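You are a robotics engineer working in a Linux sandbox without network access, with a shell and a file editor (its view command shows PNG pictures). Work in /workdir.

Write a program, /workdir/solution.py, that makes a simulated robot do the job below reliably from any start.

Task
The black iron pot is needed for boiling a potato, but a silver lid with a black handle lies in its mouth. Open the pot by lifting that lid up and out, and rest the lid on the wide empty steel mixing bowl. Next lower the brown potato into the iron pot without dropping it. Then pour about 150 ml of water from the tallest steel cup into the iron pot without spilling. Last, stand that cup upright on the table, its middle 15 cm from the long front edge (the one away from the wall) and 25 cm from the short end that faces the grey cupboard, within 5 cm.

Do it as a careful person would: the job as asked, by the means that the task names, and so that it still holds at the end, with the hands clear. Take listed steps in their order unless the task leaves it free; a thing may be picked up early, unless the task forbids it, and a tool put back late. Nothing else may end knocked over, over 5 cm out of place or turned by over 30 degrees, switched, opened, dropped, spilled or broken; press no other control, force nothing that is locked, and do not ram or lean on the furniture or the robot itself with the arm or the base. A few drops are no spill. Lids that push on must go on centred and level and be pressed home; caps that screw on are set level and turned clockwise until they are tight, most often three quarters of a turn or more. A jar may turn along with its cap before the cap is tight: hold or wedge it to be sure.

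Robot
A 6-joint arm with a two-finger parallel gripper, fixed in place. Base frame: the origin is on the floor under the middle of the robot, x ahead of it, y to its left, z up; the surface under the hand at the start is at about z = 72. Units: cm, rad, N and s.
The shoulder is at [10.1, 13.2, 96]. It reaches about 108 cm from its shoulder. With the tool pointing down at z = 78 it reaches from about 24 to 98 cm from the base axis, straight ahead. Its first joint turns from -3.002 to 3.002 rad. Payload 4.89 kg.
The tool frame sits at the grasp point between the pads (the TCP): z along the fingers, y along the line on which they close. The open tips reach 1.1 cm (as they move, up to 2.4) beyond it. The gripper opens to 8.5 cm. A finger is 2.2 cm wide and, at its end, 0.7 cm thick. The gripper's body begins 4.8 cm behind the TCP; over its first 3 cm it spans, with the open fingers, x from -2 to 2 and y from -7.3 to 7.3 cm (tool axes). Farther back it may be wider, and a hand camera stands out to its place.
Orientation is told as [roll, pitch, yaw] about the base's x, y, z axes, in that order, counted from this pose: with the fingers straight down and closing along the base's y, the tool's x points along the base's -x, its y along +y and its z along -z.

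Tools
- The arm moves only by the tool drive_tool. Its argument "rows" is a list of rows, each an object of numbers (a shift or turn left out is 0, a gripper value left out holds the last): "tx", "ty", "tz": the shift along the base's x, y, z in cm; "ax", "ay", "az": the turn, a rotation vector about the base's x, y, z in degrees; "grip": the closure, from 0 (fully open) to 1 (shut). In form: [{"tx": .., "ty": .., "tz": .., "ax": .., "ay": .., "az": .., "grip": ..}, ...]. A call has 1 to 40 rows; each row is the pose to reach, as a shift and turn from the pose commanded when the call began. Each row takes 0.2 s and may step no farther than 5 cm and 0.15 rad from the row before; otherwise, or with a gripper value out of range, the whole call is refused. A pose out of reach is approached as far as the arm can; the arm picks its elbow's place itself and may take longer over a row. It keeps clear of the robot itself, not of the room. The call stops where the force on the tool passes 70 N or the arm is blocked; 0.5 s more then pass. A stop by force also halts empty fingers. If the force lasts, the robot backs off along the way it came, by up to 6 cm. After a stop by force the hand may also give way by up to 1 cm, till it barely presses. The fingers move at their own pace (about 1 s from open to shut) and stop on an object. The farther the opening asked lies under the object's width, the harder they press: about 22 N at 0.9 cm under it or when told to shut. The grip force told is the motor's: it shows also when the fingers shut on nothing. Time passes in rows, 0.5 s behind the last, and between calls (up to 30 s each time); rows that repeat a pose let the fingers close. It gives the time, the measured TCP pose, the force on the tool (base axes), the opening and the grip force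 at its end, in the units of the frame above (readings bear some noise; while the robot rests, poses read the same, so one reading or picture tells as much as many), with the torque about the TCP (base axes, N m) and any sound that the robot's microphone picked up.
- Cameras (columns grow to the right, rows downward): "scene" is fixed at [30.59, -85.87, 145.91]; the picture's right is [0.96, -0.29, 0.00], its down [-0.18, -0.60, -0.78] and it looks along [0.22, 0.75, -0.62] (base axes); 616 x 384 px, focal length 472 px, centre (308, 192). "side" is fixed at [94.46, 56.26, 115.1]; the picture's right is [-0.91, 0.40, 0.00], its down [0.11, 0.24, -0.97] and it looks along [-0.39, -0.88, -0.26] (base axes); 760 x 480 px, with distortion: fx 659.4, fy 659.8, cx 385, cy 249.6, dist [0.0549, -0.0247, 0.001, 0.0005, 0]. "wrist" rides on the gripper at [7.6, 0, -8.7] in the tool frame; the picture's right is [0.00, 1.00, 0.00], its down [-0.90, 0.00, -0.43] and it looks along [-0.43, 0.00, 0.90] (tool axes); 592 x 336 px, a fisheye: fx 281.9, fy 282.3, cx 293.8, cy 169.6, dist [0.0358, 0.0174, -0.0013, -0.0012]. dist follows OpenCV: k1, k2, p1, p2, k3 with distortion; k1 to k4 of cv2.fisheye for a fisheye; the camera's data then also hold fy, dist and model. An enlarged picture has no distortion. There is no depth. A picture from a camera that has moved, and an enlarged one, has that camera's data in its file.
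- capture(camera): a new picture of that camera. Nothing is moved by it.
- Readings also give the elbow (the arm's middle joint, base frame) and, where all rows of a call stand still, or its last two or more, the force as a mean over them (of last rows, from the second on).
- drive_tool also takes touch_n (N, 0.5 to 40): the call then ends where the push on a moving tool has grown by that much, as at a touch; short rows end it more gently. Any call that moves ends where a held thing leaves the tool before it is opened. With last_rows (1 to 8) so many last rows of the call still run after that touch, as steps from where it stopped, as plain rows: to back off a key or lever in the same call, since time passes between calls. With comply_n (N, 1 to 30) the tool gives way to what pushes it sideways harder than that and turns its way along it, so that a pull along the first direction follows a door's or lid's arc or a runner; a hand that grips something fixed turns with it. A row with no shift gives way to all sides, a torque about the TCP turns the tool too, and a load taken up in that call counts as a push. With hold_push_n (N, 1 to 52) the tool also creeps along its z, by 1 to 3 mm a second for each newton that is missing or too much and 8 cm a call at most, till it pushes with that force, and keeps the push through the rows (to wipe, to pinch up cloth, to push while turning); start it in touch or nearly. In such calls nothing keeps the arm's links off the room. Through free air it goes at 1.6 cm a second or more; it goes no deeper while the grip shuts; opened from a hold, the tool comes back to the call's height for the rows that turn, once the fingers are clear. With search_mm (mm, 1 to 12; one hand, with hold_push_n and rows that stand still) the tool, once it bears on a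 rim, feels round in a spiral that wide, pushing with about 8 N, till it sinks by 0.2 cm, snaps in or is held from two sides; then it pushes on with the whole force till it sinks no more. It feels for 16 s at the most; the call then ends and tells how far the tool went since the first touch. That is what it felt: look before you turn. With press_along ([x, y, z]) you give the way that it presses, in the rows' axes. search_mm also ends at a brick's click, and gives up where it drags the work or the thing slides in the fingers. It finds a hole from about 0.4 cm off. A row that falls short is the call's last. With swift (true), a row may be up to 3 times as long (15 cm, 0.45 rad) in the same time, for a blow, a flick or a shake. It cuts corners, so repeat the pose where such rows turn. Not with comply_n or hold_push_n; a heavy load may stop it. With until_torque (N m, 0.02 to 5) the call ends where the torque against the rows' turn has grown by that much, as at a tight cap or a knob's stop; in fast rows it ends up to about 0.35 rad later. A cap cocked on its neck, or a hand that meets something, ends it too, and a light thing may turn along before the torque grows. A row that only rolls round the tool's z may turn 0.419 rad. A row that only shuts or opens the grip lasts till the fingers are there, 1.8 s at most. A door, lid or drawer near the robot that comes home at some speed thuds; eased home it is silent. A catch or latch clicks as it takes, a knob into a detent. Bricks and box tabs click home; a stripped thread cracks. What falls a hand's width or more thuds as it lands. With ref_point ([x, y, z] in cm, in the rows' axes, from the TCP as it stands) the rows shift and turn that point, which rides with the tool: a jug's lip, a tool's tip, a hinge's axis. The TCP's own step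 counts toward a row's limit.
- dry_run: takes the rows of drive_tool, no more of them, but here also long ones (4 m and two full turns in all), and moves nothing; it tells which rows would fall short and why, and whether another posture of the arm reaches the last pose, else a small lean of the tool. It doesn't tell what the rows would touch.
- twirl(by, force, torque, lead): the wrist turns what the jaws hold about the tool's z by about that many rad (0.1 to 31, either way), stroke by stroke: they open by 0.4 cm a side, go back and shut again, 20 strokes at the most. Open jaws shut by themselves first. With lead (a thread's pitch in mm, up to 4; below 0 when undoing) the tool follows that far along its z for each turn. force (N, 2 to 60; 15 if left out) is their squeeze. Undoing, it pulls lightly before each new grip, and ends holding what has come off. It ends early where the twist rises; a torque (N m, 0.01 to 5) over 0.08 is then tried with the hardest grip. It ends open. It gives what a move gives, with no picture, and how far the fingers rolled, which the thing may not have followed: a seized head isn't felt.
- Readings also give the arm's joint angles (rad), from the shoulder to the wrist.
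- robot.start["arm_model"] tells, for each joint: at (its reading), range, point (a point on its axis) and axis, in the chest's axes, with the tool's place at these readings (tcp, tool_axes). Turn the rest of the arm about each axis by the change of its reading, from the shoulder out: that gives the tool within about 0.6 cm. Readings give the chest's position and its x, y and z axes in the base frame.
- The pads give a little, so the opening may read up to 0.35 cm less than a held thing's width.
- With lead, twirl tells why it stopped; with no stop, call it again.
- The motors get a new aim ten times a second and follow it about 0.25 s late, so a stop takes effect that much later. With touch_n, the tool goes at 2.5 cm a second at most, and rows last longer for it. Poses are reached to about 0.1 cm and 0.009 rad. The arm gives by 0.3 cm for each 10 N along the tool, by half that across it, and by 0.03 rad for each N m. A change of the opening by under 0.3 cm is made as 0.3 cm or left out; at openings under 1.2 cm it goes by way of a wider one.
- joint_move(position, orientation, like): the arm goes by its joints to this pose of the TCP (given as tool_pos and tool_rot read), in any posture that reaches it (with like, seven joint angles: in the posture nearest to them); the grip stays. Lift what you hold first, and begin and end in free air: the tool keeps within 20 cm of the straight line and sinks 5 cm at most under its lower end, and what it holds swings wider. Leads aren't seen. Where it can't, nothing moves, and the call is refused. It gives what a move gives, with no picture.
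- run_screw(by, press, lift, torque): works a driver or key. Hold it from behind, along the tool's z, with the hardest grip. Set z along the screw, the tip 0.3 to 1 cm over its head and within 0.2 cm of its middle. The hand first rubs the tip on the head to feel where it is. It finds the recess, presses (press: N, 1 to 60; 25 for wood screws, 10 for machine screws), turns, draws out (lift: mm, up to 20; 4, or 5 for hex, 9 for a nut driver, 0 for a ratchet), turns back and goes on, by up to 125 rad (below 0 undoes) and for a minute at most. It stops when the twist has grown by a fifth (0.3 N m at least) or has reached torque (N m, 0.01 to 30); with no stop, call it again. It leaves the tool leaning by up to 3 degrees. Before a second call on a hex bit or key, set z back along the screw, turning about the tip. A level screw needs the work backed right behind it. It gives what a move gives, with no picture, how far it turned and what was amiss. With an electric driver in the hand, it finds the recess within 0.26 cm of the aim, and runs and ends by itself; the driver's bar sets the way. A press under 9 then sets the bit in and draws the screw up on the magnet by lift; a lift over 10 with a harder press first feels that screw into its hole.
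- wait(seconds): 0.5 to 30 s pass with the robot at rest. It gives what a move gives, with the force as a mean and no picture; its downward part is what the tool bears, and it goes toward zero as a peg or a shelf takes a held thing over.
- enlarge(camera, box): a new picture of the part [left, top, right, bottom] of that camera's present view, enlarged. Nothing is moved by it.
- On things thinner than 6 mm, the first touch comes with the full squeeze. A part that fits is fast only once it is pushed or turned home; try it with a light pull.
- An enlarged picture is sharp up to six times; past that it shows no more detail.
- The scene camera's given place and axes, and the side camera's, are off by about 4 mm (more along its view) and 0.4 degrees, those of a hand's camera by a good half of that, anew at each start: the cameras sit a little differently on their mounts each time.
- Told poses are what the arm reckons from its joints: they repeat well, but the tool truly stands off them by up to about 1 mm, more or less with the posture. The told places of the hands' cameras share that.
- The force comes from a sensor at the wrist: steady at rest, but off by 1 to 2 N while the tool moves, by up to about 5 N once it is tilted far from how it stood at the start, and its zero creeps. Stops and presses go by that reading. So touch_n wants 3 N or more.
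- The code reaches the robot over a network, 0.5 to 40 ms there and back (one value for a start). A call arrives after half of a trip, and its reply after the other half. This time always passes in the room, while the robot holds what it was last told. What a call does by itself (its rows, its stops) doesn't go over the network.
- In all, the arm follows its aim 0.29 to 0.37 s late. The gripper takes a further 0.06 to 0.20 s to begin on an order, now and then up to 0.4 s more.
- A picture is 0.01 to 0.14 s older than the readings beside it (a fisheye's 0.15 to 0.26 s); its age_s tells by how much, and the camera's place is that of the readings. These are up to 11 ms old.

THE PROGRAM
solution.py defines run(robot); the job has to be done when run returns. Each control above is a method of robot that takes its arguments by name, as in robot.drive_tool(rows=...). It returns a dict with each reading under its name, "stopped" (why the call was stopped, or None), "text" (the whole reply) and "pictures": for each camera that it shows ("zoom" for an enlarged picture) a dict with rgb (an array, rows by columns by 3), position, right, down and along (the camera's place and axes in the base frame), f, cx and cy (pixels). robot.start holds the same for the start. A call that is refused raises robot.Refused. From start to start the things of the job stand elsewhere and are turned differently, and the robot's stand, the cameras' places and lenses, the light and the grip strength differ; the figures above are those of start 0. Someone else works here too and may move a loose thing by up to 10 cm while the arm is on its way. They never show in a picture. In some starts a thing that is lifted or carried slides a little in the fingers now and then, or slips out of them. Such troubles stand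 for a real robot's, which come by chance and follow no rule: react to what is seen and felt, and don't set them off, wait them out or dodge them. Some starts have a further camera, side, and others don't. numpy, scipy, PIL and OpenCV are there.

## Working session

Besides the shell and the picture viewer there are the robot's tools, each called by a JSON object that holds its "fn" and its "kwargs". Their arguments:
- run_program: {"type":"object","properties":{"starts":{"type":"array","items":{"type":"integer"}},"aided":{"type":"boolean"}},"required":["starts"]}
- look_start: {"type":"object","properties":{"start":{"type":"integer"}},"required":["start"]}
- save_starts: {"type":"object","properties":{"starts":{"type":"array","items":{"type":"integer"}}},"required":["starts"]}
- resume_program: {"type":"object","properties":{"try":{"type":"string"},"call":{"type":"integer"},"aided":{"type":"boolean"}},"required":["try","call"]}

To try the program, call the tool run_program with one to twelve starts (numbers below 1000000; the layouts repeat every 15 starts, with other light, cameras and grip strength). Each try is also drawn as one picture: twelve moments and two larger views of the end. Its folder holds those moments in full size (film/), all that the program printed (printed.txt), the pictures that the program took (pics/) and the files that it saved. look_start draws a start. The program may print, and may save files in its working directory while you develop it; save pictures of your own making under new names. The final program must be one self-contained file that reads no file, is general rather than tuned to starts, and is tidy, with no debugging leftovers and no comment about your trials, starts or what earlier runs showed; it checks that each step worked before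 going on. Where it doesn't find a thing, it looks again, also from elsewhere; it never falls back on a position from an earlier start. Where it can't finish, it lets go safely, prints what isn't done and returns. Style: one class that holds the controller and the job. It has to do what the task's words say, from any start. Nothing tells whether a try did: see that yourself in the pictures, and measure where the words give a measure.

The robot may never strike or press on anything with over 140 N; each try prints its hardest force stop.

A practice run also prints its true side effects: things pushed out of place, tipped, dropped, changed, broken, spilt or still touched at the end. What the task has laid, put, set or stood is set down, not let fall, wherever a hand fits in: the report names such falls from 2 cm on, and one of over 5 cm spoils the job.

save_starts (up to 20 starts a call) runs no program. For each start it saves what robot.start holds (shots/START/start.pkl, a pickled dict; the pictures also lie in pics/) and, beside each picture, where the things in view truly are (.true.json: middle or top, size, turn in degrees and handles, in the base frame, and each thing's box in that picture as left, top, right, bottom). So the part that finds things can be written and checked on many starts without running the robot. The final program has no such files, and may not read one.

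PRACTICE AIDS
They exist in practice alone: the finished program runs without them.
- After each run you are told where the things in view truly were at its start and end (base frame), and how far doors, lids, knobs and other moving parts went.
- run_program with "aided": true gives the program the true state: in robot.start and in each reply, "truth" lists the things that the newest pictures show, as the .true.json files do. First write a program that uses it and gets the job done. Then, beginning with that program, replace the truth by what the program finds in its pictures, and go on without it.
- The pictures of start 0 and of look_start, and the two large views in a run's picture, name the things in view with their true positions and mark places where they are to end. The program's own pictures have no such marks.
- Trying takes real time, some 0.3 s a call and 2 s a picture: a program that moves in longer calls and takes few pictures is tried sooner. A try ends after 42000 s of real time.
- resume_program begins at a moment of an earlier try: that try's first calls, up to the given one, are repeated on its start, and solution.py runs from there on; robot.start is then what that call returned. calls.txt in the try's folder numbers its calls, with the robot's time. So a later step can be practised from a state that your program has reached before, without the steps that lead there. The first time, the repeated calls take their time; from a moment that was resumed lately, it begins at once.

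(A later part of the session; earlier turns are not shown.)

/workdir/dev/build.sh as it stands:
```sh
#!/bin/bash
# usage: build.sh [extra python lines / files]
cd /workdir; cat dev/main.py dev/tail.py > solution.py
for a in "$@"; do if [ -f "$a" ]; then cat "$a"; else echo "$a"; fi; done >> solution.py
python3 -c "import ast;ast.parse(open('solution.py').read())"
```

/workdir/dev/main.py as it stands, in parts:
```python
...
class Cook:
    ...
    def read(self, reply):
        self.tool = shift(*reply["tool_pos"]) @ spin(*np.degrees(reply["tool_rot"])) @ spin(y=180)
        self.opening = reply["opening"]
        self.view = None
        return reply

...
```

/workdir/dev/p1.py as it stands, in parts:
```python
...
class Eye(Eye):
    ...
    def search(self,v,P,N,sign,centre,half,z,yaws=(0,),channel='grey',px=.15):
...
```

{"fn": "run_program", "kwargs": {"starts": [301,302,303,306,307,308,309,310,311,312,313,314], "aided": true}}

```text
start 301: the program ran to its end; ended at 185 s after 134 calls; force stops 0; side effects: none; picture: runs/015_start301/film.png
truly, at the start (base frame, cm): small cooker lid middle [65.8, -11.1, 80.4], turned -90.0 degrees; steel mixing bowl middle [58.5, -33.1, 75.1], turned 166.0 degrees; potato middle [40.7, -13.4, 74.6], turned -167.0 degrees; black iron pot middle [65.8, -6.5, 76.4], turned -90.0 degrees; steel water cup middle [86.0, -31.0, 77.6], turned -90.0 degrees; cooking table top [58.5, 13.4, 72.0], turned -90.0 degrees; scrubbing brush middle [61.0, -56.0, 73.7], turned -10.0 degrees
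truly, at the end (base frame, cm): small cooker lid middle [55.3, -37.3, 80.4], turned -128.0 degrees; steel mixing bowl middle [58.5, -33.1, 75.1], turned 166.0 degrees; potato middle [65.1, -7.3, 75.0], turned 146.0 degrees; black iron pot middle [65.8, -6.5, 76.4], turned -90.0 degrees; steel water cup middle [38.0, -36.1, 77.6], turned -154.0 degrees; cooking table top [58.5, 13.4, 72.0], turned -90.0 degrees; steel teaspoon middle [62.8, -49.4, 72.2], turned -165.0 degrees; scrubbing brush middle [61.0, -56.0, 73.7], turned -10.0 degrees
truly, parts that move: lighter plunger slides from 0 (shut) to 12 (open) mm: -0 at the start, -0 to -0 on the way, -0 at the end; socket switch turns from -10 (shut) to 10 (open) degrees: 10 at the start, 10 to 10 on the way, 10 at the end; power key slides from 0 (shut) to 2 (open) mm: -0 at the start, -0 to -0 on the way, -0 at the end
Poured about 2 ml of the cup's 222 ml.
The job is done.

start 302: the program ran to its end; ended at 185 s after 134 calls; force stops 0; side effects: none; picture: runs/015_start302/film.png
truly, at the start (base frame, cm): small cooker lid middle [65.8, -16.1, 80.4], turned -90.0 degrees; steel mixing bowl middle [59.0, -40.2, 75.1], turned 88.0 degrees; potato middle [42.8, -35.1, 74.6], turned -58.0 degrees; black iron pot middle [65.8, -11.5, 76.4], turned -90.0 degrees; steel water cup middle [86.0, -36.0, 77.6], turned -90.0 degrees; cooking table top [58.5, 8.4, 72.0], turned -90.0 degrees
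truly, at the end (base frame, cm): small cooker lid middle [55.7, -44.5, 80.4], turned -128.0 degrees; steel mixing bowl middle [59.0, -40.2, 75.1], turned 88.0 degrees; potato middle [64.7, -12.2, 75.0], turned -35.0 degrees; black iron pot middle [65.8, -11.5, 76.4], turned -90.0 degrees; steel water cup middle [38.0, -41.0, 77.6], turned -151.0 degrees; steel teaspoon middle [62.8, -54.4, 72.2], turned -165.0 degrees; scrubbing brush middle [61.0, -61.0, 73.7], turned -10.0 degrees
truly, parts that move: lighter plunger slides from 0 (shut) to 12 (open) mm: -0 at the start, -0 to -0 on the way, -0 at the end; socket switch turns from -10 (shut) to 10 (open) degrees: 10 at the start, 10 to 10 on the way, 10 at the end
Poured about -2 ml of the cup's 214 ml.
The job is done.

start 303: the program ran to its end; ended at 185 s after 134 calls; force stops 0; side effects: none; picture: runs/015_start303/film.png
truly, at the start (base frame, cm): small cooker lid middle [65.8, -11.1, 80.4], turned -90.0 degrees; steel mixing bowl middle [54.9, -34.1, 75.1], turned 157.0 degrees; potato middle [35.4, -2.0, 74.6], turned -41.0 degrees; black iron pot middle [65.8, -6.5, 76.4], turned -90.0 degrees; steel water cup middle [86.0, -31.0, 77.6], turned -90.0 degrees; cooking table top [58.5, 13.4, 72.0], turned -90.0 degrees; steel teaspoon middle [62.8, -49.4, 72.2], turned -165.0 degrees; scrubbing brush middle [61.0, -56.0, 73.7], turned -10.0 degrees; gas lighter middle [75.0, -38.7, 72.9], turned -90.0 degrees; lighter plunger middle [75.0, -50.8, 72.9], slid to -0.0 (shut 0.0, open 1.2)
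truly, at the end (base frame, cm): small cooker lid middle [51.8, -38.4, 80.4], turned -128.0 degrees; steel mixing bowl middle [54.9, -34.1, 75.1], turned 157.0 degrees; potato middle [64.6, -7.2, 75.0], turned -35.0 degrees; black iron pot middle [65.8, -6.5, 76.4], turned -90.0 degrees; steel water cup middle [38.2, -36.2, 77.6], turned -154.0 degrees; cooking table top [58.5, 13.4, 72.0], turned -90.0 degrees; steel teaspoon middle [62.8, -49.4, 72.2], turned -165.0 degrees; scrubbing brush middle [61.0, -56.0, 73.7], turned -10.0 degrees
truly, parts that move: lighter plunger slides from 0 (shut) to 12 (open) mm: -0 at the start, -0 to -0 on the way, -0 at the end; socket switch turns from -10 (shut) to 10 (open) degrees: 10 at the start, 10 to 10 on the way, 10 at the end; power key slides from 0 (shut) to 2 (open) mm: -0 at the start, -0 to -0 on the way, -0 at the end
Poured about 0 ml of the cup's 215 ml.
The job is done.

start 306: the program ran to its end; ended at 183 s after 134 calls; force stops 0; side effects: none; picture: runs/015_start306/film.png
truly, at the start (base frame, cm): small cooker lid middle [60.8, -6.1, 80.4], turned -90.0 degrees; steel mixing bowl middle [49.7, -30.4, 75.1], turned 159.0 degrees; potato middle [28.1, -28.0, 74.6], turned -49.0 degrees; black iron pot middle [60.8, -1.5, 76.4], turned -90.0 degrees; steel water cup middle [81.0, -26.0, 77.6], turned -90.0 degrees; cooking table top [53.5, 18.4, 72.0], turned -90.0 degrees; bowl of soapy water middle [81.0, -13.0, 74.3], turned -90.0 degrees; soya chunk middle [56.3, 14.0, 72.9], turned -148.0 degrees; soya chunk middle [58.9, 14.6, 72.8], turned 108.0 degrees; open soya chunk packet middle [58.5, 15.4, 73.4]; soya chunk middle [54.7, 14.9, 72.7], turned -88.0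 degrees; soya chunk middle [60.7, 14.8, 72.9], turned 11.0 degrees
truly, at the end (base frame, cm): small cooker lid middle [46.9, -34.7, 80.4], turned -128.0 degrees; steel mixing bowl middle [49.7, -30.4, 75.1], turned 159.0 degrees; potato middle [59.6, -2.1, 75.0], turned -33.0 degrees; black iron pot middle [60.8, -1.5, 76.4], turned -90.0 degrees; steel water cup middle [33.1, -31.0, 77.6], turned -156.0 degrees; cooking table top [53.5, 18.4, 72.0], turned -90.0 degrees; steel teaspoon middle [57.8, -44.4, 72.2], turned -165.0 degrees; scrubbing brush middle [56.0, -51.0, 73.7], turned -10.0 degrees
truly, parts that move: lighter plunger slides from 0 (shut) to 12 (open) mm: -0 at the start, -0 to -0 on the way, -0 at the end; socket switch turns from -10 (shut) to 10 (open) degrees: 10 at the start, 10 to 10 on the way, 10 at the end
Poured about 2 ml of the cup's 209 ml.
The job is done.

start 307: the program ran to its end; ended at 185 s after 138 calls; force stops 0; side effects: none; picture: runs/015_start307/film.png
truly, at the start (base frame, cm): small cooker lid middle [65.8, -6.1, 80.4], turned -90.0 degrees; steel mixing bowl middle [60.2, -28.6, 75.1], turned -90.0 degrees; potato middle [40.8, -4.9, 74.6], turned 172.0 degrees; black iron pot middle [65.8, -1.5, 76.4], turned -90.0 degrees; steel water cup middle [86.0, -26.0, 77.6], turned -90.0 degrees; cooking table top [58.5, 18.4, 72.0], turned -90.0 degrees; steel teaspoon middle [62.8, -44.4, 72.2], turned -165.0 degrees; scrubbing brush middle [61.0, -51.0, 73.7], turned -10.0 degrees; gas lighter middle [75.0, -33.7, 72.9], turned -90.0 degrees; lighter plunger middle [75.0, -45.8, 72.9], slid to -0.0 (shut 0.0, open 1.2)
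truly, at the end (base frame, cm): small cooker lid middle [56.8, -32.9, 80.4], turned -128.0 degrees; steel mixing bowl middle [60.2, -28.6, 75.1], turned -90.0 degrees; potato middle [65.2, -2.3, 75.0], turned 147.0 degrees; black iron pot middle [65.8, -1.5, 76.4], turned -90.0 degrees; steel water cup middle [38.0, -31.0, 77.6], turned -159.0 degrees; cooking table top [58.5, 18.4, 72.0], turned -90.0 degrees; steel teaspoon middle [62.8, -44.4, 72.2], turned -165.0 degrees; scrubbing brush middle [61.0, -51.0, 73.7], turned -10.0 degrees
truly, parts that move: lighter plunger slides from 0 (shut) to 12 (open) mm: -0 at the start, -0 to -0 on the way, -0 at the end; socket switch turns from -10 (shut) to 10 (open) degrees: 10 at the start, 10 to 10 on the way, 10 at the end
Poured about 2 ml of the cup's 220 ml.
The job is done.

start 308: the program ran to its end; ended at 197 s after 142 calls; force stops 0; side effects: none; picture: runs/015_start308/film.png
truly, at the start (base frame, cm): small cooker lid middle [70.8, -6.1, 80.4], turned -90.0 degrees; steel mixing bowl middle [60.7, -24.0, 75.1], turned 7.0 degrees; potato middle [36.2, 3.8, 74.6], turned 63.0 degrees; black iron pot middle [70.8, -1.5, 76.4], turned -90.0 degrees; steel water cup middle [89.2, -27.3, 77.6], turned 5.0 degrees; cooking table top [63.5, 18.4, 72.0], turned -90.0 degrees; soya chunk middle [66.3, 14.0, 72.9], turned -148.0 degrees
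truly, at the end (base frame, cm): small cooker lid middle [57.2, -28.4, 80.4], turned -128.0 degrees; steel mixing bowl middle [60.7, -24.0, 75.1], turned 7.0 degrees; potato middle [70.2, -2.2, 75.0], turned 147.0 degrees; black iron pot middle [70.8, -1.5, 76.4], turned -90.0 degrees; steel water cup middle [43.0, -30.9, 77.6], turned -62.0 degrees; steel teaspoon middle [67.8, -44.4, 72.2], turned -165.0 degrees; scrubbing brush middle [66.0, -51.0, 73.7], turned -10.0 degrees
truly, parts that move: lighter plunger slides from 0 (shut) to 12 (open) mm: -0 at the start, -0 to -0 on the way, -0 at the end; power key slides from 0 (shut) to 2 (open) mm: -0 at the start, -0 to -0 on the way, -0 at the end; socket switch turns from -10 (shut) to 10 (open) degrees: 10 at the start, 10 to 10 on the way, 10 at the end
Poured about 0 ml of the cup's 207 ml.
The job is done.

start 309: the program ran to its end; ended at 185 s after 134 calls; force stops 0; side effects: none; picture: runs/015_start309/film.png
truly, at the start (base frame, cm): small cooker lid middle [65.8, -11.1, 80.4], turned -90.0 degrees; steel mixing bowl middle [60.5, -33.9, 75.1], turned 48.0 degrees; potato middle [43.1, -11.6, 74.6], turned -87.0 degrees; black iron pot middle [65.8, -6.5, 76.4], turned -90.0 degrees; steel water cup middle [86.0, -31.0, 77.6], turned -90.0 degrees; cooking table top [58.5, 13.4, 72.0], turned -90.0 degrees; steel teaspoon middle [62.8, -49.4, 72.2], turned -165.0 degrees; scrubbing brush middle [61.0, -56.0, 73.7], turned -10.0 degrees; gas lighter middle [75.0, -38.8, 72.9], turned -90.0 degrees
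truly, at the end (base frame, cm): small cooker lid middle [57.2, -38.3, 80.4], turned -128.0 degrees; steel mixing bowl middle [60.5, -33.9, 75.1], turned 48.0 degrees; potato middle [64.6, -7.2, 75.0], turned -34.0 degrees; black iron pot middle [65.8, -6.5, 76.4], turned -90.0 degrees; steel water cup middle [38.0, -35.9, 77.6], turned -155.0 degrees; steel teaspoon middle [62.8, -49.4, 72.2], turned -165.0 degrees; scrubbing brush middle [61.0, -56.0, 73.7], turned -10.0 degrees
truly, parts that move: lighter plunger slides from 0 (shut) to 12 (open) mm: -0 at the start, -0 to -0 on the way, -0 at the end; socket switch turns from -10 (shut) to 10 (open) degrees: 10 at the start, 10 to 10 on the way, 10 at the end; power key slides from 0 (shut) to 2 (open) mm: -0 at the start, -0 to -0 on the way, -0 at the end
Poured about 2 ml of the cup's 212 ml.
The job is done.

start 310: the program ran to its end; ended at 197 s after 147 calls; force stops 0; side effects: none; picture: runs/015_start310/film.png
truly, at the start (base frame, cm): small cooker lid middle [70.8, -11.1, 80.4], turned -90.0 degrees; steel mixing bowl middle [68.0, -37.0, 75.1], turned -90.0 degrees; potato middle [54.1, -23.2, 74.6], turned -96.0 degrees; black iron pot middle [70.8, -6.5, 76.4], turned -90.0 degrees; steel water cup middle [94.2, -31.8, 77.6], turned 160.0 degrees; cooking table top [63.5, 13.4, 72.0], turned -90.0 degrees; scrubbing brush middle [66.0, -56.0, 73.7], turned -10.0 degrees; steel teaspoon middle [67.8, -49.4, 72.2], turned -165.0 degrees
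truly, at the end (base frame, cm): small cooker lid middle [64.6, -41.4, 80.4], turned -128.0 degrees; steel mixing bowl middle [68.0, -37.0, 75.1], turned -90.0 degrees; potato middle [69.7, -7.2, 75.0], turned -35.0 degrees; black iron pot middle [70.8, -6.5, 76.4], turned -90.0 degrees; steel water cup middle [43.1, -36.1, 77.6], turned 95.0 degrees; steel teaspoon middle [67.8, -49.4, 72.2], turned -165.0 degrees; scrubbing brush middle [66.0, -56.0, 73.7], turned -10.0 degrees
truly, parts that move: lighter plunger slides from 0 (shut) to 12 (open) mm: -0 at the start, -0 to -0 on the way, -0 at the end; socket switch turns from -10 (shut) to 10 (open) degrees: 10 at the start, 10 to 10 on the way, 10 at the end; power key slides from 0 (shut) to 2 (open) mm: -0 at the start, -0 to -0 on the way, -0 at the end
Poured about 2 ml of the cup's 248 ml.
The job is done.

start 311: the program ran to its end; ended at 185 s after 137 calls; force stops 0; side effects: none; picture: runs/015_start311/film.png
truly, at the start (base frame, cm): small cooker lid middle [65.8, -6.1, 80.4], turned -90.0 degrees; steel mixing bowl middle [61.4, -28.4, 75.1], turned 12.0 degrees; potato middle [29.8, -21.2, 74.6], turned 149.0 degrees; black iron pot middle [65.8, -1.5, 76.4], turned -90.0 degrees; steel water cup middle [86.0, -26.0, 77.6], turned -90.0 degrees; cooking table top [58.5, 18.4, 72.0], turned -90.0 degrees; blue jar lid middle [64.8, 31.1, 83.8], turned -90.0 degrees; power key middle [74.4, 35.3, 89.8], slid to -0.0 (shut 0.0, open 0.2)
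truly, at the end (base frame, cm): small cooker lid middle [58.4, -32.6, 80.4], turned -128.0 degrees; steel mixing bowl middle [61.4, -28.4, 75.1], turned 12.0 degrees; potato middle [65.1, -2.4, 75.0], turned 146.0 degrees; black iron pot middle [65.8, -1.5, 76.4], turned -90.0 degrees; steel water cup middle [38.2, -30.8, 77.6], turned -158.0 degrees; cooking table top [58.5, 18.4, 72.0], turned -90.0 degrees; steel teaspoon middle [62.8, -44.4, 72.2], turned -165.0 degrees; scrubbing brush middle [61.0, -51.0, 73.7], turned -10.0 degrees
truly, parts that move: power key slides from 0 (shut) to 2 (open) mm: -0 at the start, -0 to -0 on the way, -0 at the end; lighter plunger slides from 0 (shut) to 12 (open) mm: -0 at the start, -0 to -0 on the way, -0 at the end; socket switch turns from -10 (shut) to 10 (open) degrees: 10 at the start, 10 to 10 on the way, 10 at the end
Poured about 5 ml of the cup's 214 ml.
The job is done.

start 312: the program ran to its end; ended at 192 s after 138 calls; force stops 0; side effects: none; picture: runs/015_start312/film.png
truly, at the start (base frame, cm): small cooker lid middle [65.8, -6.1, 80.4], turned -90.0 degrees; steel mixing bowl middle [56.4, -31.5, 75.1], turned 93.0 degrees; potato middle [31.7, -11.7, 74.6], turned -150.0 degrees; black iron pot middle [65.8, -1.5, 76.4], turned -90.0 degrees; steel water cup middle [86.0, -26.0, 77.6], turned -90.0 degrees; cooking table top [58.5, 18.4, 72.0], turned -90.0 degrees; soya chunk middle [61.3, 14.1, 72.9], turned -148.0 degrees; open soya chunk packet middle [63.5, 15.4, 73.4]; soya chunk middle [63.9, 14.6, 72.8], turned 108.0 degrees; blue jar lid middle [64.8, 31.1, 83.8], turned -90.0 degrees; soya chunk middle [65.7, 14.8, 72.9], turned 11.0 degrees; soya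 chunk middle [61.9, 16.8, 72.8], turned -171.0 degrees; soya chunk middle [63.9, 16.7, 72.7], turned 52.0 degrees; soya chunk middle [67.1, 16.5, 72.8], turned -47.0 degrees; soya chunk middle [68.8, 15.5, 73.0], turned -77.0 degrees; power key middle [74.4, 35.3, 89.8], slid to -0.0 (shut 0.0, open 0.2)
truly, at the end (base frame, cm): small cooker lid middle [53.2, -35.7, 80.4], turned -128.0 degrees; steel mixing bowl middle [56.4, -31.5, 75.1], turned 93.0 degrees; potato middle [65.2, -2.3, 75.0], turned 146.0 degrees; black iron pot middle [65.8, -1.5, 76.4], turned -90.0 degrees; steel water cup middle [38.0, -31.0, 77.6], turned -158.0 degrees; steel teaspoon middle [62.8, -44.4, 72.2], turned -165.0 degrees; scrubbing brush middle [61.0, -51.0, 73.7], turned -10.0 degrees
truly, parts that move: power key slides from 0 (shut) to 2 (open) mm: -0 at the start, -0 to -0 on the way, -0 at the end; lighter plunger slides from 0 (shut) to 12 (open) mm: -0 at the start, -0 to -0 on the way, -0 at the end; socket switch turns from -10 (shut) to 10 (open) degrees: 10 at the start, 10 to 10 on the way, 10 at the end
Poured about 0 ml of the cup's 240 ml.
The job is done.

start 313: the program ran to its end; ended at 189 s after 133 calls; force stops 0; side effects: none; picture: runs/015_start313/film.png
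truly, at the start (base frame, cm): small cooker lid middle [65.8, -11.1, 80.4], turned -90.0 degrees; steel mixing bowl middle [59.2, -34.0, 75.1], turned -92.0 degrees; potato middle [31.6, -32.4, 74.6], turned -71.0 degrees; black iron pot middle [65.8, -6.5, 76.4], turned -90.0 degrees; steel water cup middle [86.0, -31.0, 77.6], turned -90.0 degrees; cooking table top [58.5, 13.4, 72.0], turned -90.0 degrees; scrubbing brush middle [61.0, -56.0, 73.7], turned -10.0 degrees; steel teaspoon middle [62.8, -49.4, 72.2], turned -165.0 degrees
truly, at the end (base frame, cm): small cooker lid middle [56.2, -38.2, 80.4], turned -128.0 degrees; steel mixing bowl middle [59.2, -34.0, 75.1], turned -92.0 degrees; potato middle [64.6, -7.2, 75.0], turned -35.0 degrees; black iron pot middle [65.8, -6.5, 76.4], turned -90.0 degrees; steel water cup middle [38.1, -36.1, 77.6], turned -154.0 degrees; cooking table top [58.5, 13.4, 72.0], turned -90.0 degrees; steel teaspoon middle [62.8, -49.4, 72.2], turned -165.0 degrees; scrubbing brush middle [61.0, -56.0, 73.7], turned -10.0 degrees
truly, parts that move: lighter plunger slides from 0 (shut) to 12 (open) mm: -0 at the start, -0 to -0 on the way, -0 at the end; socket switch turns from -10 (shut) to 10 (open) degrees: 10 at the start, 10 to 10 on the way, 10 at the end
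Poured about 2 ml of the cup's 200 ml.
The job is done.

start 314: the program ran to its end; ended at 194 s after 137 calls; force stops 0; side effects: none; picture: runs/015_start314/film.png
truly, at the start (base frame, cm): small cooker lid middle [65.8, -6.1, 80.4], turned -90.0 degrees; steel mixing bowl middle [58.8, -30.6, 75.1], turned 73.0 degrees; potato middle [45.5, 4.5, 74.6], turned -169.0 degrees; black iron pot middle [65.8, -1.5, 76.4], turned -90.0 degrees; steel water cup middle [86.0, -26.0, 77.6], turned -90.0 degrees; cooking table top [58.5, 18.4, 72.0], turned -90.0 degrees; blue jar lid middle [64.8, 31.1, 83.8], turned -90.0 degrees; soya chunk middle [59.7, 14.9, 72.7], turned -88.0 degrees; open soya chunk packet middle [63.5, 15.4, 73.4]; soya chunk middle [61.3, 14.0, 72.9], turned -148.0 degrees; soya chunk middle [61.9, 16.8, 72.8], turned -171.0 degrees; soya chunk middle [63.9, 14.6, 72.8], turned 108.0 degrees; turmeric jar middle [64.8, 31.1, 78.1], turned -90.0 degrees; soya chunk middle [63.9, 16.7, 72.7], turned 52.0 degrees; soya chunk middle [65.7, 14.8, 72.9], turned 11.0 degrees; plus key middle [75.3, 39.3, 90.0], slid to -0.0 (shut 0.0, open 0.2)
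truly, at the end (base frame, cm): small cooker lid middle [55.5, -34.9, 80.4], turned -128.0 degrees; steel mixing bowl middle [58.8, -30.6, 75.1], turned 73.0 degrees; potato middle [65.2, -2.4, 75.0], turned 148.0 degrees; black iron pot middle [65.8, -1.5, 76.4], turned -90.0 degrees; steel water cup middle [38.0, -31.0, 77.6], turned -158.0 degrees; steel teaspoon middle [62.8, -44.4, 72.2], turned -165.0 degrees; scrubbing brush middle [61.0, -51.0, 73.7], turned -10.0 degrees
truly, parts that move: plus key slides from 0 (shut) to 2 (open) mm: -0 at the start, -0 to -0 on the way, -0 at the end; lighter plunger slides from 0 (shut) to 12 (open) mm: -0 at the start, -0 to -0 on the way, -0 at the end; socket switch turns from -10 (shut) to 10 (open) degrees: 10 at the start, 10 to 10 on the way, 10 at the end
Poured about 2 ml of the cup's 212 ml.
The job is done.
```

```bash
cd /workdir && cat > dev/scan.py <<'E'
import sys,re,glob,numpy as np,collections
for d in sys.argv[1:]:
    L=open(d+'/log.txt').read().splitlines()
    sup=collections.defaultdict(list); out=[]
    for l in L:
        m=re.search(r'pic(\d+) (lid handle|table corner|\w+) (\d\.\d\d) \[',l)
        if m: sup[m[2]].append(float(m[3]))
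        m=re.search(r'track (\w+) \[(.*?)\]',l)
        if m:
            v=np.array(m[2].split(),float)
            if abs(v[:3]).max()>0.3 or abs(v[3:]).max()>1.8: out.append(l[:120])
        if 'TROUBLE' in l or 'Error' in l or 'dry' in l: out.append(l[:160])
        if 'STOP' in l and 'as much as' not in l: out.append(l[:200])
        if 'chose' in l and float(l.split('room')[1].split()[0])<1: out.append(l[:120])
        if 'WATER' in l: sup['W'].append(int(l.split()[3]))
        if 'grasp' in l: sup['g'].append(float(l.split()[4]))
    print(d, ' '.join(f"{k}:{sorted(v)[:3] if k not in 'Wg' else v}" for k,v in sup.items()).replace(', ',','))
    for o in out: print('     ',o)
E
python3 dev/scan.py runs/015_*
```

```text
runs/015_start301 bowl:[0.74,0.81,0.82] table corner:[0.84] potato:[0.89,0.9,0.9] pot:[0.41,0.5,0.61] lid:[0.62,0.66,0.69] lid handle:[0.57,0.6,0.78] g:[2.79,6.56,7.55] cup:[0.54,0.58,0.75] W:[222,218,220,220]
runs/015_start302 bowl:[0.77,0.78,0.84] table corner:[0.86] potato:[0.77,0.9,0.9] pot:[0.53,0.57,0.63] lid:[0.68,0.7,0.72] lid handle:[0.59,0.68,0.78] g:[2.81,6.6,7.6] cup:[0.57,0.58,0.76] W:[214,212,212,215]
runs/015_start303 bowl:[0.79,0.89,0.89] table corner:[0.87] potato:[0.75,0.86,0.87] pot:[0.44,0.52,0.64] lid:[0.72,0.74,0.78] lid handle:[0.75,0.79,0.82] g:[2.8,6.6,7.53] cup:[0.6,0.69,0.77] W:[215,214,210,215]
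runs/015_start306 bowl:[0.71,0.87,0.87] table corner:[0.85] potato:[0.76,0.89,0.89] pot:[0.46,0.52,0.61] lid:[0.71,0.74,0.77] lid handle:[0.71,0.79,0.83] g:[2.82,6.59,7.52] cup:[0.61,0.76,0.78] W:[209,207,210,207]
runs/015_start307 bowl:[0.81,0.83,0.9] table corner:[0.87] potato:[0.75,0.75,0.89] pot:[0.34,0.49,0.63] lid:[0.71,0.72,0.76] lid handle:[0.62,0.73,0.8] g:[2.8,6.61,7.48] cup:[0.6,0.66,0.76] W:[220,220,217,218]
runs/015_start308 bowl:[0.8,0.86,0.87] table corner:[0.9] potato:[0.66,0.67,0.88] pot:[0.19,0.33,0.47] lid:[0.68,0.69,0.78] lid handle:[0.69,0.75,0.79] g:[2.8,6.55,7.56] cup:[0.59,0.67,0.78] W:[207,209,207,207]
runs/015_start309 bowl:[0.81,0.81,0.89] table corner:[0.88] potato:[0.71,0.88,0.91] pot:[0.47,0.54,0.65] lid:[0.71,0.73,0.74] lid handle:[0.59,0.7,0.79] g:[2.81,6.6,7.51] cup:[0.6,0.68,0.75] W:[212,214,212,210]
runs/015_start310 bowl:[0.78,0.82,0.89] table corner:[0.9] potato:[0.69,0.76,0.87] pot:[0.15,0.23,0.5] lid:[0.63,0.74,0.74] lid handle:[0.32,0.64,0.7] g:[2.8,6.59,7.65] cup:[0.47,0.51,0.66] W:[248,245,243,247]
      #56 t70.2 dry would fall short: row 5, 6, 7 (row 5: joint 3 at its end (1 is at the shoulder); short by 2.2 cm and 0.262 rad; no clear posture reaches the last 
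runs/015_start311 bowl:[0.71,0.82,0.86] table corner:[0.87] potato:[0.87,0.9,0.9] pot:[0.33,0.51,0.62] lid:[0.71,0.72,0.72] lid handle:[0.59,0.72,0.76] g:[2.8,6.57,7.48] cup:[0.59,0.68,0.77] W:[214,207,207,209]
runs/015_start312 bowl:[0.78,0.78,0.85] table corner:[0.88] potato:[0.83,0.84,0.9] pot:[0.32,0.55,0.64] lid:[0.69,0.71,0.74] lid handle:[0.7,0.79,0.8] g:[2.81,6.6,7.49] cup:[0.58,0.63,0.77] W:[240,238,238,240]
runs/015_start313 bowl:[0.74,0.84,0.9] table corner:[0.87] potato:[0.73,0.86,0.91] pot:[0.54,0.55,0.65] lid:[0.68,0.73,0.77] lid handle:[0.61,0.74,0.79] g:[2.8,6.6,7.52] cup:[0.56,0.67,0.76] W:[200,200,202,199]
runs/015_start314 bowl:[0.84,0.85,0.89] table corner:[0.87] potato:[0.66,0.67,0.9] pot:[0.26,0.48,0.61] lid:[0.71,0.71,0.74] lid handle:[0.68,0.73,0.8] g:[2.81,6.61,7.49] cup:[0.57,0.72,0.73] W:[212,210,210,210]
```

```bash
cd /workdir && cut -c1-150 runs/015_start310/log.txt | sed -n 12,75p; dev/build.sh 'POURING=True'
```

```text
#21 t27.1   pic5 potato 0.90 [ 54.05 -23.42  72.  ] h79 t0.0 ([54.1, -23.2, 74.6], -96.0, 0)
#21 t27.1 STEP move_lid
#25 t31.0   pic6 pot 0.15 [61.06  9.83 72.  ] h0 t0.0 ([70.8, -6.5, 76.4], -90.0, 0)
#29 t35.4   pic7 pot 0.56 [70.75 -6.53 72.  ] h0 t0.0 ([70.8, -6.5, 76.4], -90.0, 0)
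#32 t37.7   pic8 pot 0.64 [70.75 -6.52 72.  ] h0 t0.0 ([70.8, -6.5, 76.4], -90.0, 0)
#32 t37.7   pic8 lid 0.75 [70.73 -7.27 76.11] h-90 t25.3 ([70.8, -11.1, 80.4], -90.0, 25)
#32 t37.7   pic8 lid handle 0.64 [70.73 -7.27 76.11] h-90 t25.3 
#33 t37.7   chose 24 room 1.76 first 1.76
#37 t42.5   pic9 lid 0.74 [70.78 -7.24 76.1 ] h-90 t25.3 ([70.8, -11.1, 80.4], -90.0, 25)
#37 t42.5   pic9 lid handle 0.84 [70.78 -7.24 76.1 ] h-90 t25.3 
#39 t47.9   grasp lid 2.8 43.8 [-0.8, 0.0, 0.8]
#43 t53.8   pic10 lid 0.74 [70.92 -7.21 91.91] h-91 t0.6 ([70.9, -12.6, 94.2], -90.0, 0)
#43 t53.8   track lid [-0.17  0.04  0.15 -0.24 -0.88  0.03] open 2.8
#44 t53.8   chose 52 room 5.77 first 5.77
#48 t58.8   pic11 bowl 0.78 [ 67.92 -37.08  72.  ] h0 t0.0 ([68.0, -37.0, 75.1], -90.0, 0)
#51 t63.3   pic12 lid 0.81 [ 67.93 -37.07  83.29] h-128 t0.4 ([64.6, -41.3, 85.5], -128.0, 0)
#51 t63.3   track lid [ 0.03 -0.04 -0.03  0.17  0.15  0.01] open 2.8
#53 t67.4 drive_tool STOP stopped in row 10: the force on the tool changed by as much as was asked; the commanded pose now lies on the row's line, as 
#56 t70.2 dry would fall short: row 5, 6, 7 (row 5: joint 3 at its end (1 is at the shoulder); short by 2.2 cm and 0.262 rad; no clear posture reaches
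#60 t76.7   pic13 lid 0.63 [ 67.88 -37.19  78.31] h106 t0.3 ([64.6, -41.4, 80.4], -128.0, 0)
#60 t76.7   pic13 lid handle 0.32 [ 67.88 -37.19  78.31] h106 t0.3 
#64 t81.7   pic14 lid 0.78 [ 67.66 -37.17  78.41] h-130 t0.6 ([64.6, -41.4, 80.4], -128.0, 0)
#64 t81.7   pic14 lid handle 0.70 [ 67.66 -37.17  78.41] h-130 t0.6 
#64 t81.7 STEP load_potato
#68 t86.6   pic15 potato 0.76 [ 54.01 -23.47  72.  ] h80 t0.0 ([54.1, -23.2, 74.6], -96.0, 0)
#72 t93.4   pic16 potato 0.87 [ 54.01 -23.44  72.  ] h79 t0.0 ([54.1, -23.2, 74.6], -96.0, 0)
#73 t93.4   chose 0 room 4.51 first 4.51
#76 t96.3   pic17 potato 0.69 [ 54.02 -23.53  72.  ] h79 t0.0 ([54.1, -23.2, 74.6], -96.0, 0)
#79 t103.7   grasp potato 6.59 42.2 [0.2, 0.0, 0.4]
#84 t112.6   pic18 pot 0.23 [69.89 -6.29 72.  ] h0 t0.0 ([70.8, -6.5, 76.4], -90.0, 0)
#88 t115.4   pic19 pot 0.50 [70.73 -6.5  72.  ] h0 t0.0 ([70.8, -6.5, 76.4], -90.0, 0)
#91 t123.3 drive_tool STOP stopped in row 14: the force on the tool changed by as much as was asked; the commanded pose now lies on the row's line, as
#97 t129.3   pic20 potato 0.90 [69.76 -7.4  72.  ] h139 t0.0 ([69.7, -7.2, 75.0], -35.0, 0)
#97 t129.3   pic20 pot 0.68 [70.76 -6.52 72.  ] h0 t0.0 ([70.8, -6.5, 76.4], -90.0, 0)
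#97 t129.3 STEP add_water
#104 t139.4   pic21 cup 0.47 [ 93.96 -31.81  72.  ] h0 t0.0 ([94.2, -31.8, 77.6], 160.0, 0)
#105 t139.4   chose -19.88420191629729 room 4.08 first 4.08
#108 t143.1   pic22 cup 0.89 [ 94.14 -31.82  72.  ] h0 t0.0 ([94.2, -31.8, 77.6], 160.0, 0)
#112 t146.8   pic23 cup 0.51 [ 94.15 -31.85  72.  ] h0 t0.0 ([94.2, -31.8, 77.6], 160.0, 0)
#115 t153.8   grasp cup 7.65 42.8 [-1.3, 1.7, 1.7]
#117 t154.8   pic24 cup 0.66 [ 94.08 -31.81  72.04] h-20 t0.5 ([94.2, -31.8, 77.6], 160.0, 0)
#117 t154.8   track cup [ 0.   -0.02 -0.09  0.04 -0.5   0.07] open 7.65
#117 t154.8   WATER 248 pic24
#122 t163.1   pic25 pot 0.71 [70.75 -6.56 72.  ] h0 t0.0 ([70.8, -6.5, 76.4], -90.0, 0)
#125 t168.3   pic26 cup 0.85 [69.93 -7.56 82.18] h20 t0.6 ([69.9, -7.6, 87.8], -160.0, 1)
#125 t168.3   track cup [ 0.03 -0.03  0.05  0.14  0.48  0.19] open 7.65
#125 t168.3 POUR (np.float64(248.2984652647449), np.float64(98.29846526474489))
#125 t168.3   pic26 cup 0.86 [69.9  -7.55 82.18] h20 t0.5 ([69.9, -7.6, 87.8], -160.0, 1)
#125 t168.3   track cup [-0.   -0.02 -0.02  0.05 -0.1   0.11] open 7.65
#128 t170.6   WATER 245 pic27
#128 t170.6   pic27 cup 0.87 [69.86 -7.62 82.17] h20 t0.4 ([69.9, -7.6, 87.8], -160.0, 0)
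#128 t170.6   track cup [-0.02 -0.02 -0.01  0.02 -0.04  0.04] open 7.65
#128 t170.6 POUR (np.float64(244.9500523725857), np.float64(88.29846526474489))
#128 t170.6   pic27 cup 0.88 [70.07 -7.5  82.08] h20 t1.2 ([69.9, -7.6, 87.8], -160.0, 0)
#128 t170.6   track cup [ 0.02 -0.03  0.25  0.13  1.13  0.08] open 7.65
#131 t172.9   WATER 243 pic28
#131 t172.9   pic28 cup 0.88 [69.64 -7.68 82.22] h20 t1.2 ([69.7, -7.6, 87.8], -160.0, 1)
#131 t172.9   track cup [-0.04  0.01 -0.22 -0.11 -1.21 -0.03] open 7.65
#131 t172.9 POUR (np.float64(243.27866300281832), np.float64(78.29846526474489))
#131 t172.9   pic28 cup 0.88 [69.63 -7.69 82.22] h20 t1.3 ([69.7, -7.6, 87.8], -160.0, 1)
#131 t172.9   track cup [-0.    0.01 -0.01 -0.09 -0.07  0.01] open 7.65
#134 t175.2   WATER 247 pic29
#134 t175.2 STEP stand_cup
#135 t175.2   chose (np.float64(0.0), np.float64(0.0), -85) room 9.84 first 9.84
```

{"fn": "run_program", "kwargs": {"starts": [4101,4202,4303,4404,4505,4606]}}

```text
start 4101: the program ran to its end; ended at 197 s after 137 calls; force stops 0; side effects: none; picture: runs/016_start4101/film.png
truly, at the start (base frame, cm): small cooker lid middle [60.8, -6.1, 80.4], turned -90.0 degrees; steel mixing bowl middle [49.7, -30.4, 75.1], turned 159.0 degrees; potato middle [28.1, -28.0, 74.6], turned -49.0 degrees; black iron pot middle [60.8, -1.5, 76.4], turned -90.0 degrees; steel water cup middle [81.0, -26.0, 77.6], turned -90.0 degrees; cooking table top [53.5, 18.4, 72.0], turned -90.0 degrees; scrubbing brush middle [56.0, -51.0, 73.7], turned -10.0 degrees; steel teaspoon middle [57.8, -44.4, 72.2], turned -165.0 degrees
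truly, at the end (base frame, cm): small cooker lid middle [46.5, -34.6, 80.4], turned -128.0 degrees; steel mixing bowl middle [49.7, -30.4, 75.1], turned 159.0 degrees; potato middle [59.6, -2.2, 75.0], turned -37.0 degrees; black iron pot middle [60.8, -1.5, 76.4], turned -90.0 degrees; steel water cup middle [33.2, -31.1, 77.6], turned -157.0 degrees; steel teaspoon middle [57.8, -44.4, 72.2], turned -165.0 degrees; scrubbing brush middle [56.0, -51.0, 73.7], turned -10.0 degrees
truly, parts that move: lighter plunger slides from 0 (shut) to 12 (open) mm: -0 at the start, -0 to -0 on the way, -0 at the end; power key slides from 0 (shut) to 2 (open) mm: -0 at the start, -0 to -0 on the way, -0 at the end; socket switch turns from -10 (shut) to 10 (open) degrees: 10 at the start, 10 to 10 on the way, 10 at the end
Poured about 150 ml of the cup's 242 ml.
The job is done.

start 4202: the program ran to its end; ended at 198 s after 137 calls; force stops 0; side effects: none; picture: runs/016_start4202/film.png
truly, at the start (base frame, cm): small cooker lid middle [65.8, -16.1, 80.4], turned -90.0 degrees; steel mixing bowl middle [59.0, -40.2, 75.1], turned 88.0 degrees; potato middle [42.8, -35.1, 74.6], turned -58.0 degrees; black iron pot middle [65.8, -11.5, 76.4], turned -90.0 degrees; steel water cup middle [86.0, -36.0, 77.6], turned -90.0 degrees; cooking table top [58.5, 8.4, 72.0], turned -90.0 degrees
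truly, at the end (base frame, cm): small cooker lid middle [55.8, -44.5, 80.4], turned -128.0 degrees; steel mixing bowl middle [59.0, -40.2, 75.1], turned 88.0 degrees; potato middle [64.8, -12.1, 75.0], turned -35.0 degrees; black iron pot middle [65.8, -11.5, 76.4], turned -90.0 degrees; steel water cup middle [38.1, -40.8, 77.6], turned -151.0 degrees; cooking table top [58.5, 8.4, 72.0], turned -90.0 degrees; steel teaspoon middle [62.8, -54.4, 72.2], turned -165.0 degrees; scrubbing brush middle [61.0, -61.0, 73.7], turned -10.0 degrees
truly, parts that move: lighter plunger slides from 0 (shut) to 12 (open) mm: -0 at the start, -0 to -0 on the way, -0 at the end; socket switch turns from -10 (shut) to 10 (open) degrees: 10 at the start, 10 to 10 on the way, 10 at the end
Poured about 147 ml of the cup's 214 ml.
The job is done.

start 4303: the program ran to its end; ended at 194 s after 132 calls; force stops 0; side effects: none; picture: runs/016_start4303/film.png
truly, at the start (base frame, cm): small cooker lid middle [65.8, -11.1, 80.4], turned -90.0 degrees; steel mixing bowl middle [59.2, -34.0, 75.1], turned -92.0 degrees; potato middle [31.6, -32.4, 74.6], turned -71.0 degrees; black iron pot middle [65.8, -6.5, 76.4], turned -90.0 degrees; steel water cup middle [86.0, -31.0, 77.6], turned -90.0 degrees; cooking table top [58.5, 13.4, 72.0], turned -90.0 degrees
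truly, at the end (base frame, cm): small cooker lid middle [56.0, -38.4, 80.4], turned -128.0 degrees; steel mixing bowl middle [59.2, -34.0, 75.1], turned -92.0 degrees; potato middle [64.7, -7.2, 75.0], turned -36.0 degrees; black iron pot middle [65.8, -6.5, 76.4], turned -90.0 degrees; steel water cup middle [38.0, -35.8, 77.6], turned -154.0 degrees; steel teaspoon middle [62.8, -49.4, 72.2], turned -165.0 degrees; scrubbing brush middle [61.0, -56.0, 73.7], turned -10.0 degrees
truly, parts that move: lighter plunger slides from 0 (shut) to 12 (open) mm: -0 at the start, -0 to -0 on the way, -0 at the end; socket switch turns from -10 (shut) to 10 (open) degrees: 10 at the start, 10 to 10 on the way, 10 at the end
Poured about 147 ml of the cup's 222 ml.
The job is done.

start 4404: the program ran to its end; ended at 212 s after 141 calls; force stops 0; side effects: none; picture: runs/016_start4404/film.png
truly, at the start (base frame, cm): small cooker lid middle [65.8, -11.1, 80.4], turned -90.0 degrees; steel mixing bowl middle [60.5, -33.9, 75.1], turned 48.0 degrees; potato middle [43.1, -11.6, 74.6], turned -87.0 degrees; black iron pot middle [65.8, -6.5, 76.4], turned -90.0 degrees; steel water cup middle [86.0, -31.0, 77.6], turned -90.0 degrees; cooking table top [58.5, 13.4, 72.0], turned -90.0 degrees; soya chunk middle [61.3, 9.0, 72.9], turned -148.0 degrees; soya chunk middle [63.9, 9.6, 72.8], turned 108.0 degrees; open soya chunk packet middle [63.5, 10.4, 73.4]; soya chunk middle [65.7, 9.8, 72.9], turned 11.0 degrees; soya chunk middle [61.9, 11.8, 72.8], turned -171.0 degrees; soya chunk middle [63.9, 11.7, 72.7], turned 52.0 degrees
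truly, at the end (base frame, cm): small cooker lid middle [57.0, -38.3, 80.4], turned -128.0 degrees; steel mixing bowl middle [60.5, -33.9, 75.1], turned 48.0 degrees; potato middle [64.6, -7.2, 75.0], turned -34.0 degrees; black iron pot middle [65.8, -6.5, 76.4], turned -90.0 degrees; steel water cup middle [38.1, -31.8, 77.6], turned -153.0 degrees; steel teaspoon middle [62.8, -49.4, 72.2], turned -165.0 degrees; scrubbing brush middle [61.0, -56.0, 73.7], turned -10.0 degrees
truly, parts that move: lighter plunger slides from 0 (shut) to 12 (open) mm: -0 at the start, -0 to -0 on the way, -0 at the end; socket switch turns from -10 (shut) to 10 (open) degrees: 10 at the start, 10 to 10 on the way, 10 at the end
Poured about 163 ml of the cup's 252 ml.
The job is done.

start 4505: the program ran to its end; ended at 193 s after 137 calls; force stops 0; side effects: none; picture: runs/016_start4505/film.png
truly, at the start (base frame, cm): small cooker lid middle [65.8, -11.1, 80.4], turned -90.0 degrees; steel mixing bowl middle [51.1, -35.8, 75.1], turned -177.0 degrees; potato middle [28.3, -30.3, 74.6], turned -139.0 degrees; black iron pot middle [65.8, -6.5, 76.4], turned -90.0 degrees; steel water cup middle [86.0, -31.0, 77.6], turned -90.0 degrees; cooking table top [58.5, 13.4, 72.0], turned -90.0 degrees; soya chunk middle [61.3, 9.1, 72.9], turned -148.0 degrees
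truly, at the end (base frame, cm): small cooker lid middle [48.2, -39.9, 80.4], turned -128.0 degrees; steel mixing bowl middle [51.1, -35.8, 75.1], turned -177.0 degrees; potato middle [65.2, -7.5, 75.0], turned 147.0 degrees; black iron pot middle [65.8, -6.5, 76.4], turned -90.0 degrees; steel water cup middle [36.6, -36.1, 77.6], turned -139.0 degrees; cooking table top [58.5, 13.4, 72.0], turned -90.0 degrees; steel teaspoon middle [62.8, -49.4, 72.2], turned -165.0 degrees; scrubbing brush middle [61.0, -56.0, 73.7], turned -10.0 degrees
truly, parts that move: lighter plunger slides from 0 (shut) to 12 (open) mm: -0 at the start, -0 to -0 on the way, -0 at the end; socket switch turns from -10 (shut) to 10 (open) degrees: 10 at the start, 10 to 10 on the way, 10 at the end
Poured about 159 ml of the cup's 212 ml.
The job is done.

start 4606: the program ran to its end; ended at 195 s after 133 calls; force stops 0; side effects: none; picture: runs/016_start4606/film.png
truly, at the start (base frame, cm): small cooker lid middle [65.8, -11.1, 80.4], turned -90.0 degrees; steel mixing bowl middle [58.5, -33.1, 75.1], turned 166.0 degrees; potato middle [40.7, -13.4, 74.6], turned -167.0 degrees; black iron pot middle [65.8, -6.5, 76.4], turned -90.0 degrees; steel water cup middle [86.0, -31.0, 77.6], turned -90.0 degrees; cooking table top [58.5, 13.4, 72.0], turned -90.0 degrees; blue jar lid middle [64.8, 26.1, 83.8], turned -90.0 degrees; turmeric jar middle [64.8, 26.1, 78.1], turned -90.0 degrees; black gas knob middle [71.1, 35.8, 79.5], turned to 0.0 degrees (shut 0.0, open 160.0); open soya chunk packet middle [63.5, 10.4, 73.4]; soya chunk middle [61.9, 11.8, 72.8], turned -171.0 degrees; minus key middle [75.9, 43.3, 90.0], slid to -0.0 (shut 0.0, open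 0.2); soya chunk middle [63.9, 11.7, 72.7], turned 52.0 degrees; soya chunk middle [61.3, 9.0, 72.9], turned -148.0 degrees; soya chunk middle [63.9, 9.6, 72.8], turned 108.0 degrees; soya chunk middle [67.1, 11.5, 72.8], turned -47.0 degrees
truly, at the end (base frame, cm): small cooker lid middle [55.2, -37.3, 80.4], turned -128.0 degrees; steel mixing bowl middle [58.5, -33.1, 75.1], turned 166.0 degrees; potato middle [65.2, -7.5, 75.0], turned 146.0 degrees; black iron pot middle [65.8, -6.5, 76.4], turned -90.0 degrees; steel water cup middle [38.0, -36.1, 77.6], turned -154.0 degrees; steel teaspoon middle [62.8, -49.4, 72.2], turned -165.0 degrees; scrubbing brush middle [61.0, -56.0, 73.7], turned -10.0 degrees
truly, parts that move: black gas knob turns from 0 (shut) to 160 (open) degrees: 0 at the start, 0 to 0 on the way, 0 at the end; minus key slides from 0 (shut) to 2 (open) mm: -0 at the start, -0 to -0 on the way, -0 at the end; lighter plunger slides from 0 (shut) to 12 (open) mm: -0 at the start, -0 to -0 on the way, -0 at the end; socket switch turns from -10 (shut) to 10 (open) degrees: 10 at the start, 10 to 10 on the way, 10 at the end; power key slides from 0 (shut) to 2 (open) mm: -0 at the start, -0 to -0 on the way, -0 at the end
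Poured about 149 ml of the cup's 233 ml.
The job is done.
```

```bash
cd /workdir; python3 dev/scan.py runs/016_*; cut -c1-130 runs/016_start4404/log.txt | sed -n '10,13p;46,100p'
```

```text
runs/016_start4101 bowl:[0.82,0.89,0.89] table corner:[0.86] potato:[0.73,0.89,0.9] pot:[0.22,0.44,0.52] lid:[0.71,0.74,0.75] lid handle:[0.65,0.77,0.79] g:[2.82,6.56,7.49] cup:[0.58,0.71,0.82] W:[242,91]
runs/016_start4202 bowl:[0.83,0.84,0.89] table corner:[0.87] potato:[0.74,0.89,0.91] pot:[0.25,0.4,0.5] lid:[0.7,0.72,0.77] lid handle:[0.64,0.73,0.8] g:[2.81,6.6,7.59] cup:[0.62,0.63,0.77] W:[214,66]
runs/016_start4303 bowl:[0.79,0.83,0.89] table corner:[0.87] potato:[0.73,0.89,0.9] pot:[0.4,0.55,0.64] lid:[0.72,0.72,0.77] lid handle:[0.68,0.75,0.79] g:[2.79,6.57,7.56] cup:[0.58,0.64,0.78] W:[222,75]
runs/016_start4404 bowl:[0.81,0.85,0.87] table corner:[0.86] potato:[0.73,0.87,0.9] pot:[0.44,0.5,0.62] lid:[0.67,0.7,0.74] lid handle:[0.57,0.74,0.78] g:[2.79,6.59,7.52] cup:[0.59,0.68,0.75] W:[252,172,88]
      #117 t170.3   track cup [ 0.94  0.02  1.57 -0.31 12.81 -0.52] open 7.49
runs/016_start4505 bowl:[0.76,0.89,0.9] table corner:[0.81] potato:[0.88,0.88,0.89] pot:[0.29,0.51,0.6] lid:[0.7,0.73,0.8] lid handle:[0.74,0.82,0.82] g:[2.81,6.59,7.53] cup:[0.57,0.66,0.76] W:[212,53]
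runs/016_start4606 bowl:[0.8,0.84,0.89] table corner:[0.86] potato:[0.89,0.9,0.91] pot:[0.43,0.54,0.66] lid:[0.68,0.72,0.76] lid handle:[0.6,0.69,0.78] g:[2.81,6.59,7.53] cup:[0.6,0.66,0.79] W:[233,84]
#17 t23.2   pic4 bowl 0.90 [ 60.46 -33.86  72.  ] h0 t0.0 
#21 t27.5   pic5 table corner 0.86 [ 22.99 -60.92  72.  ] h-0 t0.0 
#21 t27.5   pic5 potato 0.90 [ 43.16 -11.85  72.  ] h86 t0.0 
#21 t27.5 STEP move_lid
#102 t141.1   grasp cup 7.52 21.8 [-4.8, -0.9, 0.4]
#104 t142.1   pic21 cup 0.75 [ 85.9  -31.04  72.03] h-21 t0.6 
#104 t142.1   track cup [ 0.01  0.01 -0.06  0.08 -0.53  0.19] open 7.52
#104 t142.1   WATER 252 pic21
#109 t150.4   pic22 pot 0.69 [65.82 -6.4  72.  ] h0 t0.0 
#112 t155.6   pic23 cup 0.89 [64.91 -7.46 82.06] h20 t0.3 
#112 t155.6   track cup [-0.07  0.    0.02  0.08  0.13  0.26] open 7.52
#112 t155.6 POUR (np.float64(251.65439738811574), np.float64(101.65439738811574))
#117 t170.3   pic24 cup 0.76 [66.71 -6.93 82.35] h20 t13.0 
#117 t170.3   track cup [ 0.94  0.02  1.57 -0.31 12.81 -0.52] open 7.49
#120 t173.3   WATER 172 pic25
#120 t173.3   pic25 cup 0.93 [64.81 -7.61 82.22] h20 t1.2 
#120 t173.3   track cup [-0.05  0.1  -0.13 -0.28 -0.88 -0.47] open 7.49
#120 t173.3 POUR (np.float64(171.58045112590162), np.float64(91.65439738811574))
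#125 t187.8   pic26 cup 0.93 [64.98 -7.54 82.09] h20 t0.8 
#125 t187.8   track cup [ 0.02  0.04  0.08 -0.38  0.48 -0.28] open 7.49
#128 t190.0   WATER 88 pic27
#128 t190.0   pic27 cup 0.90 [64.97 -7.47 82.13] h20 t0.3 
#128 t190.0   track cup [ 0.    0.03  0.03 -0.28  0.32 -0.07] open 7.49
#128 t190.0 STEP stand_cup
#129 t190.0   chose (np.float64(0.0), np.float64(0.0), -85) room 6.95 first 6.95
#132 t199.6   pic28 cup 0.89 [ 38.01 -35.79  86.09] h-85 t0.6 
#132 t199.6   track cup [-0.02  0.06 -0.14 -0.09 -0.88 -0.47] open 7.49
#135 t205.2 drive_tool STOP stopped in row 10: the force on the tool changed by as much as was asked; the commanded pose now lies 
#140 t210.8   pic29 cup 0.85 [ 38.06 -31.82  72.  ] h0 t0.0 
```

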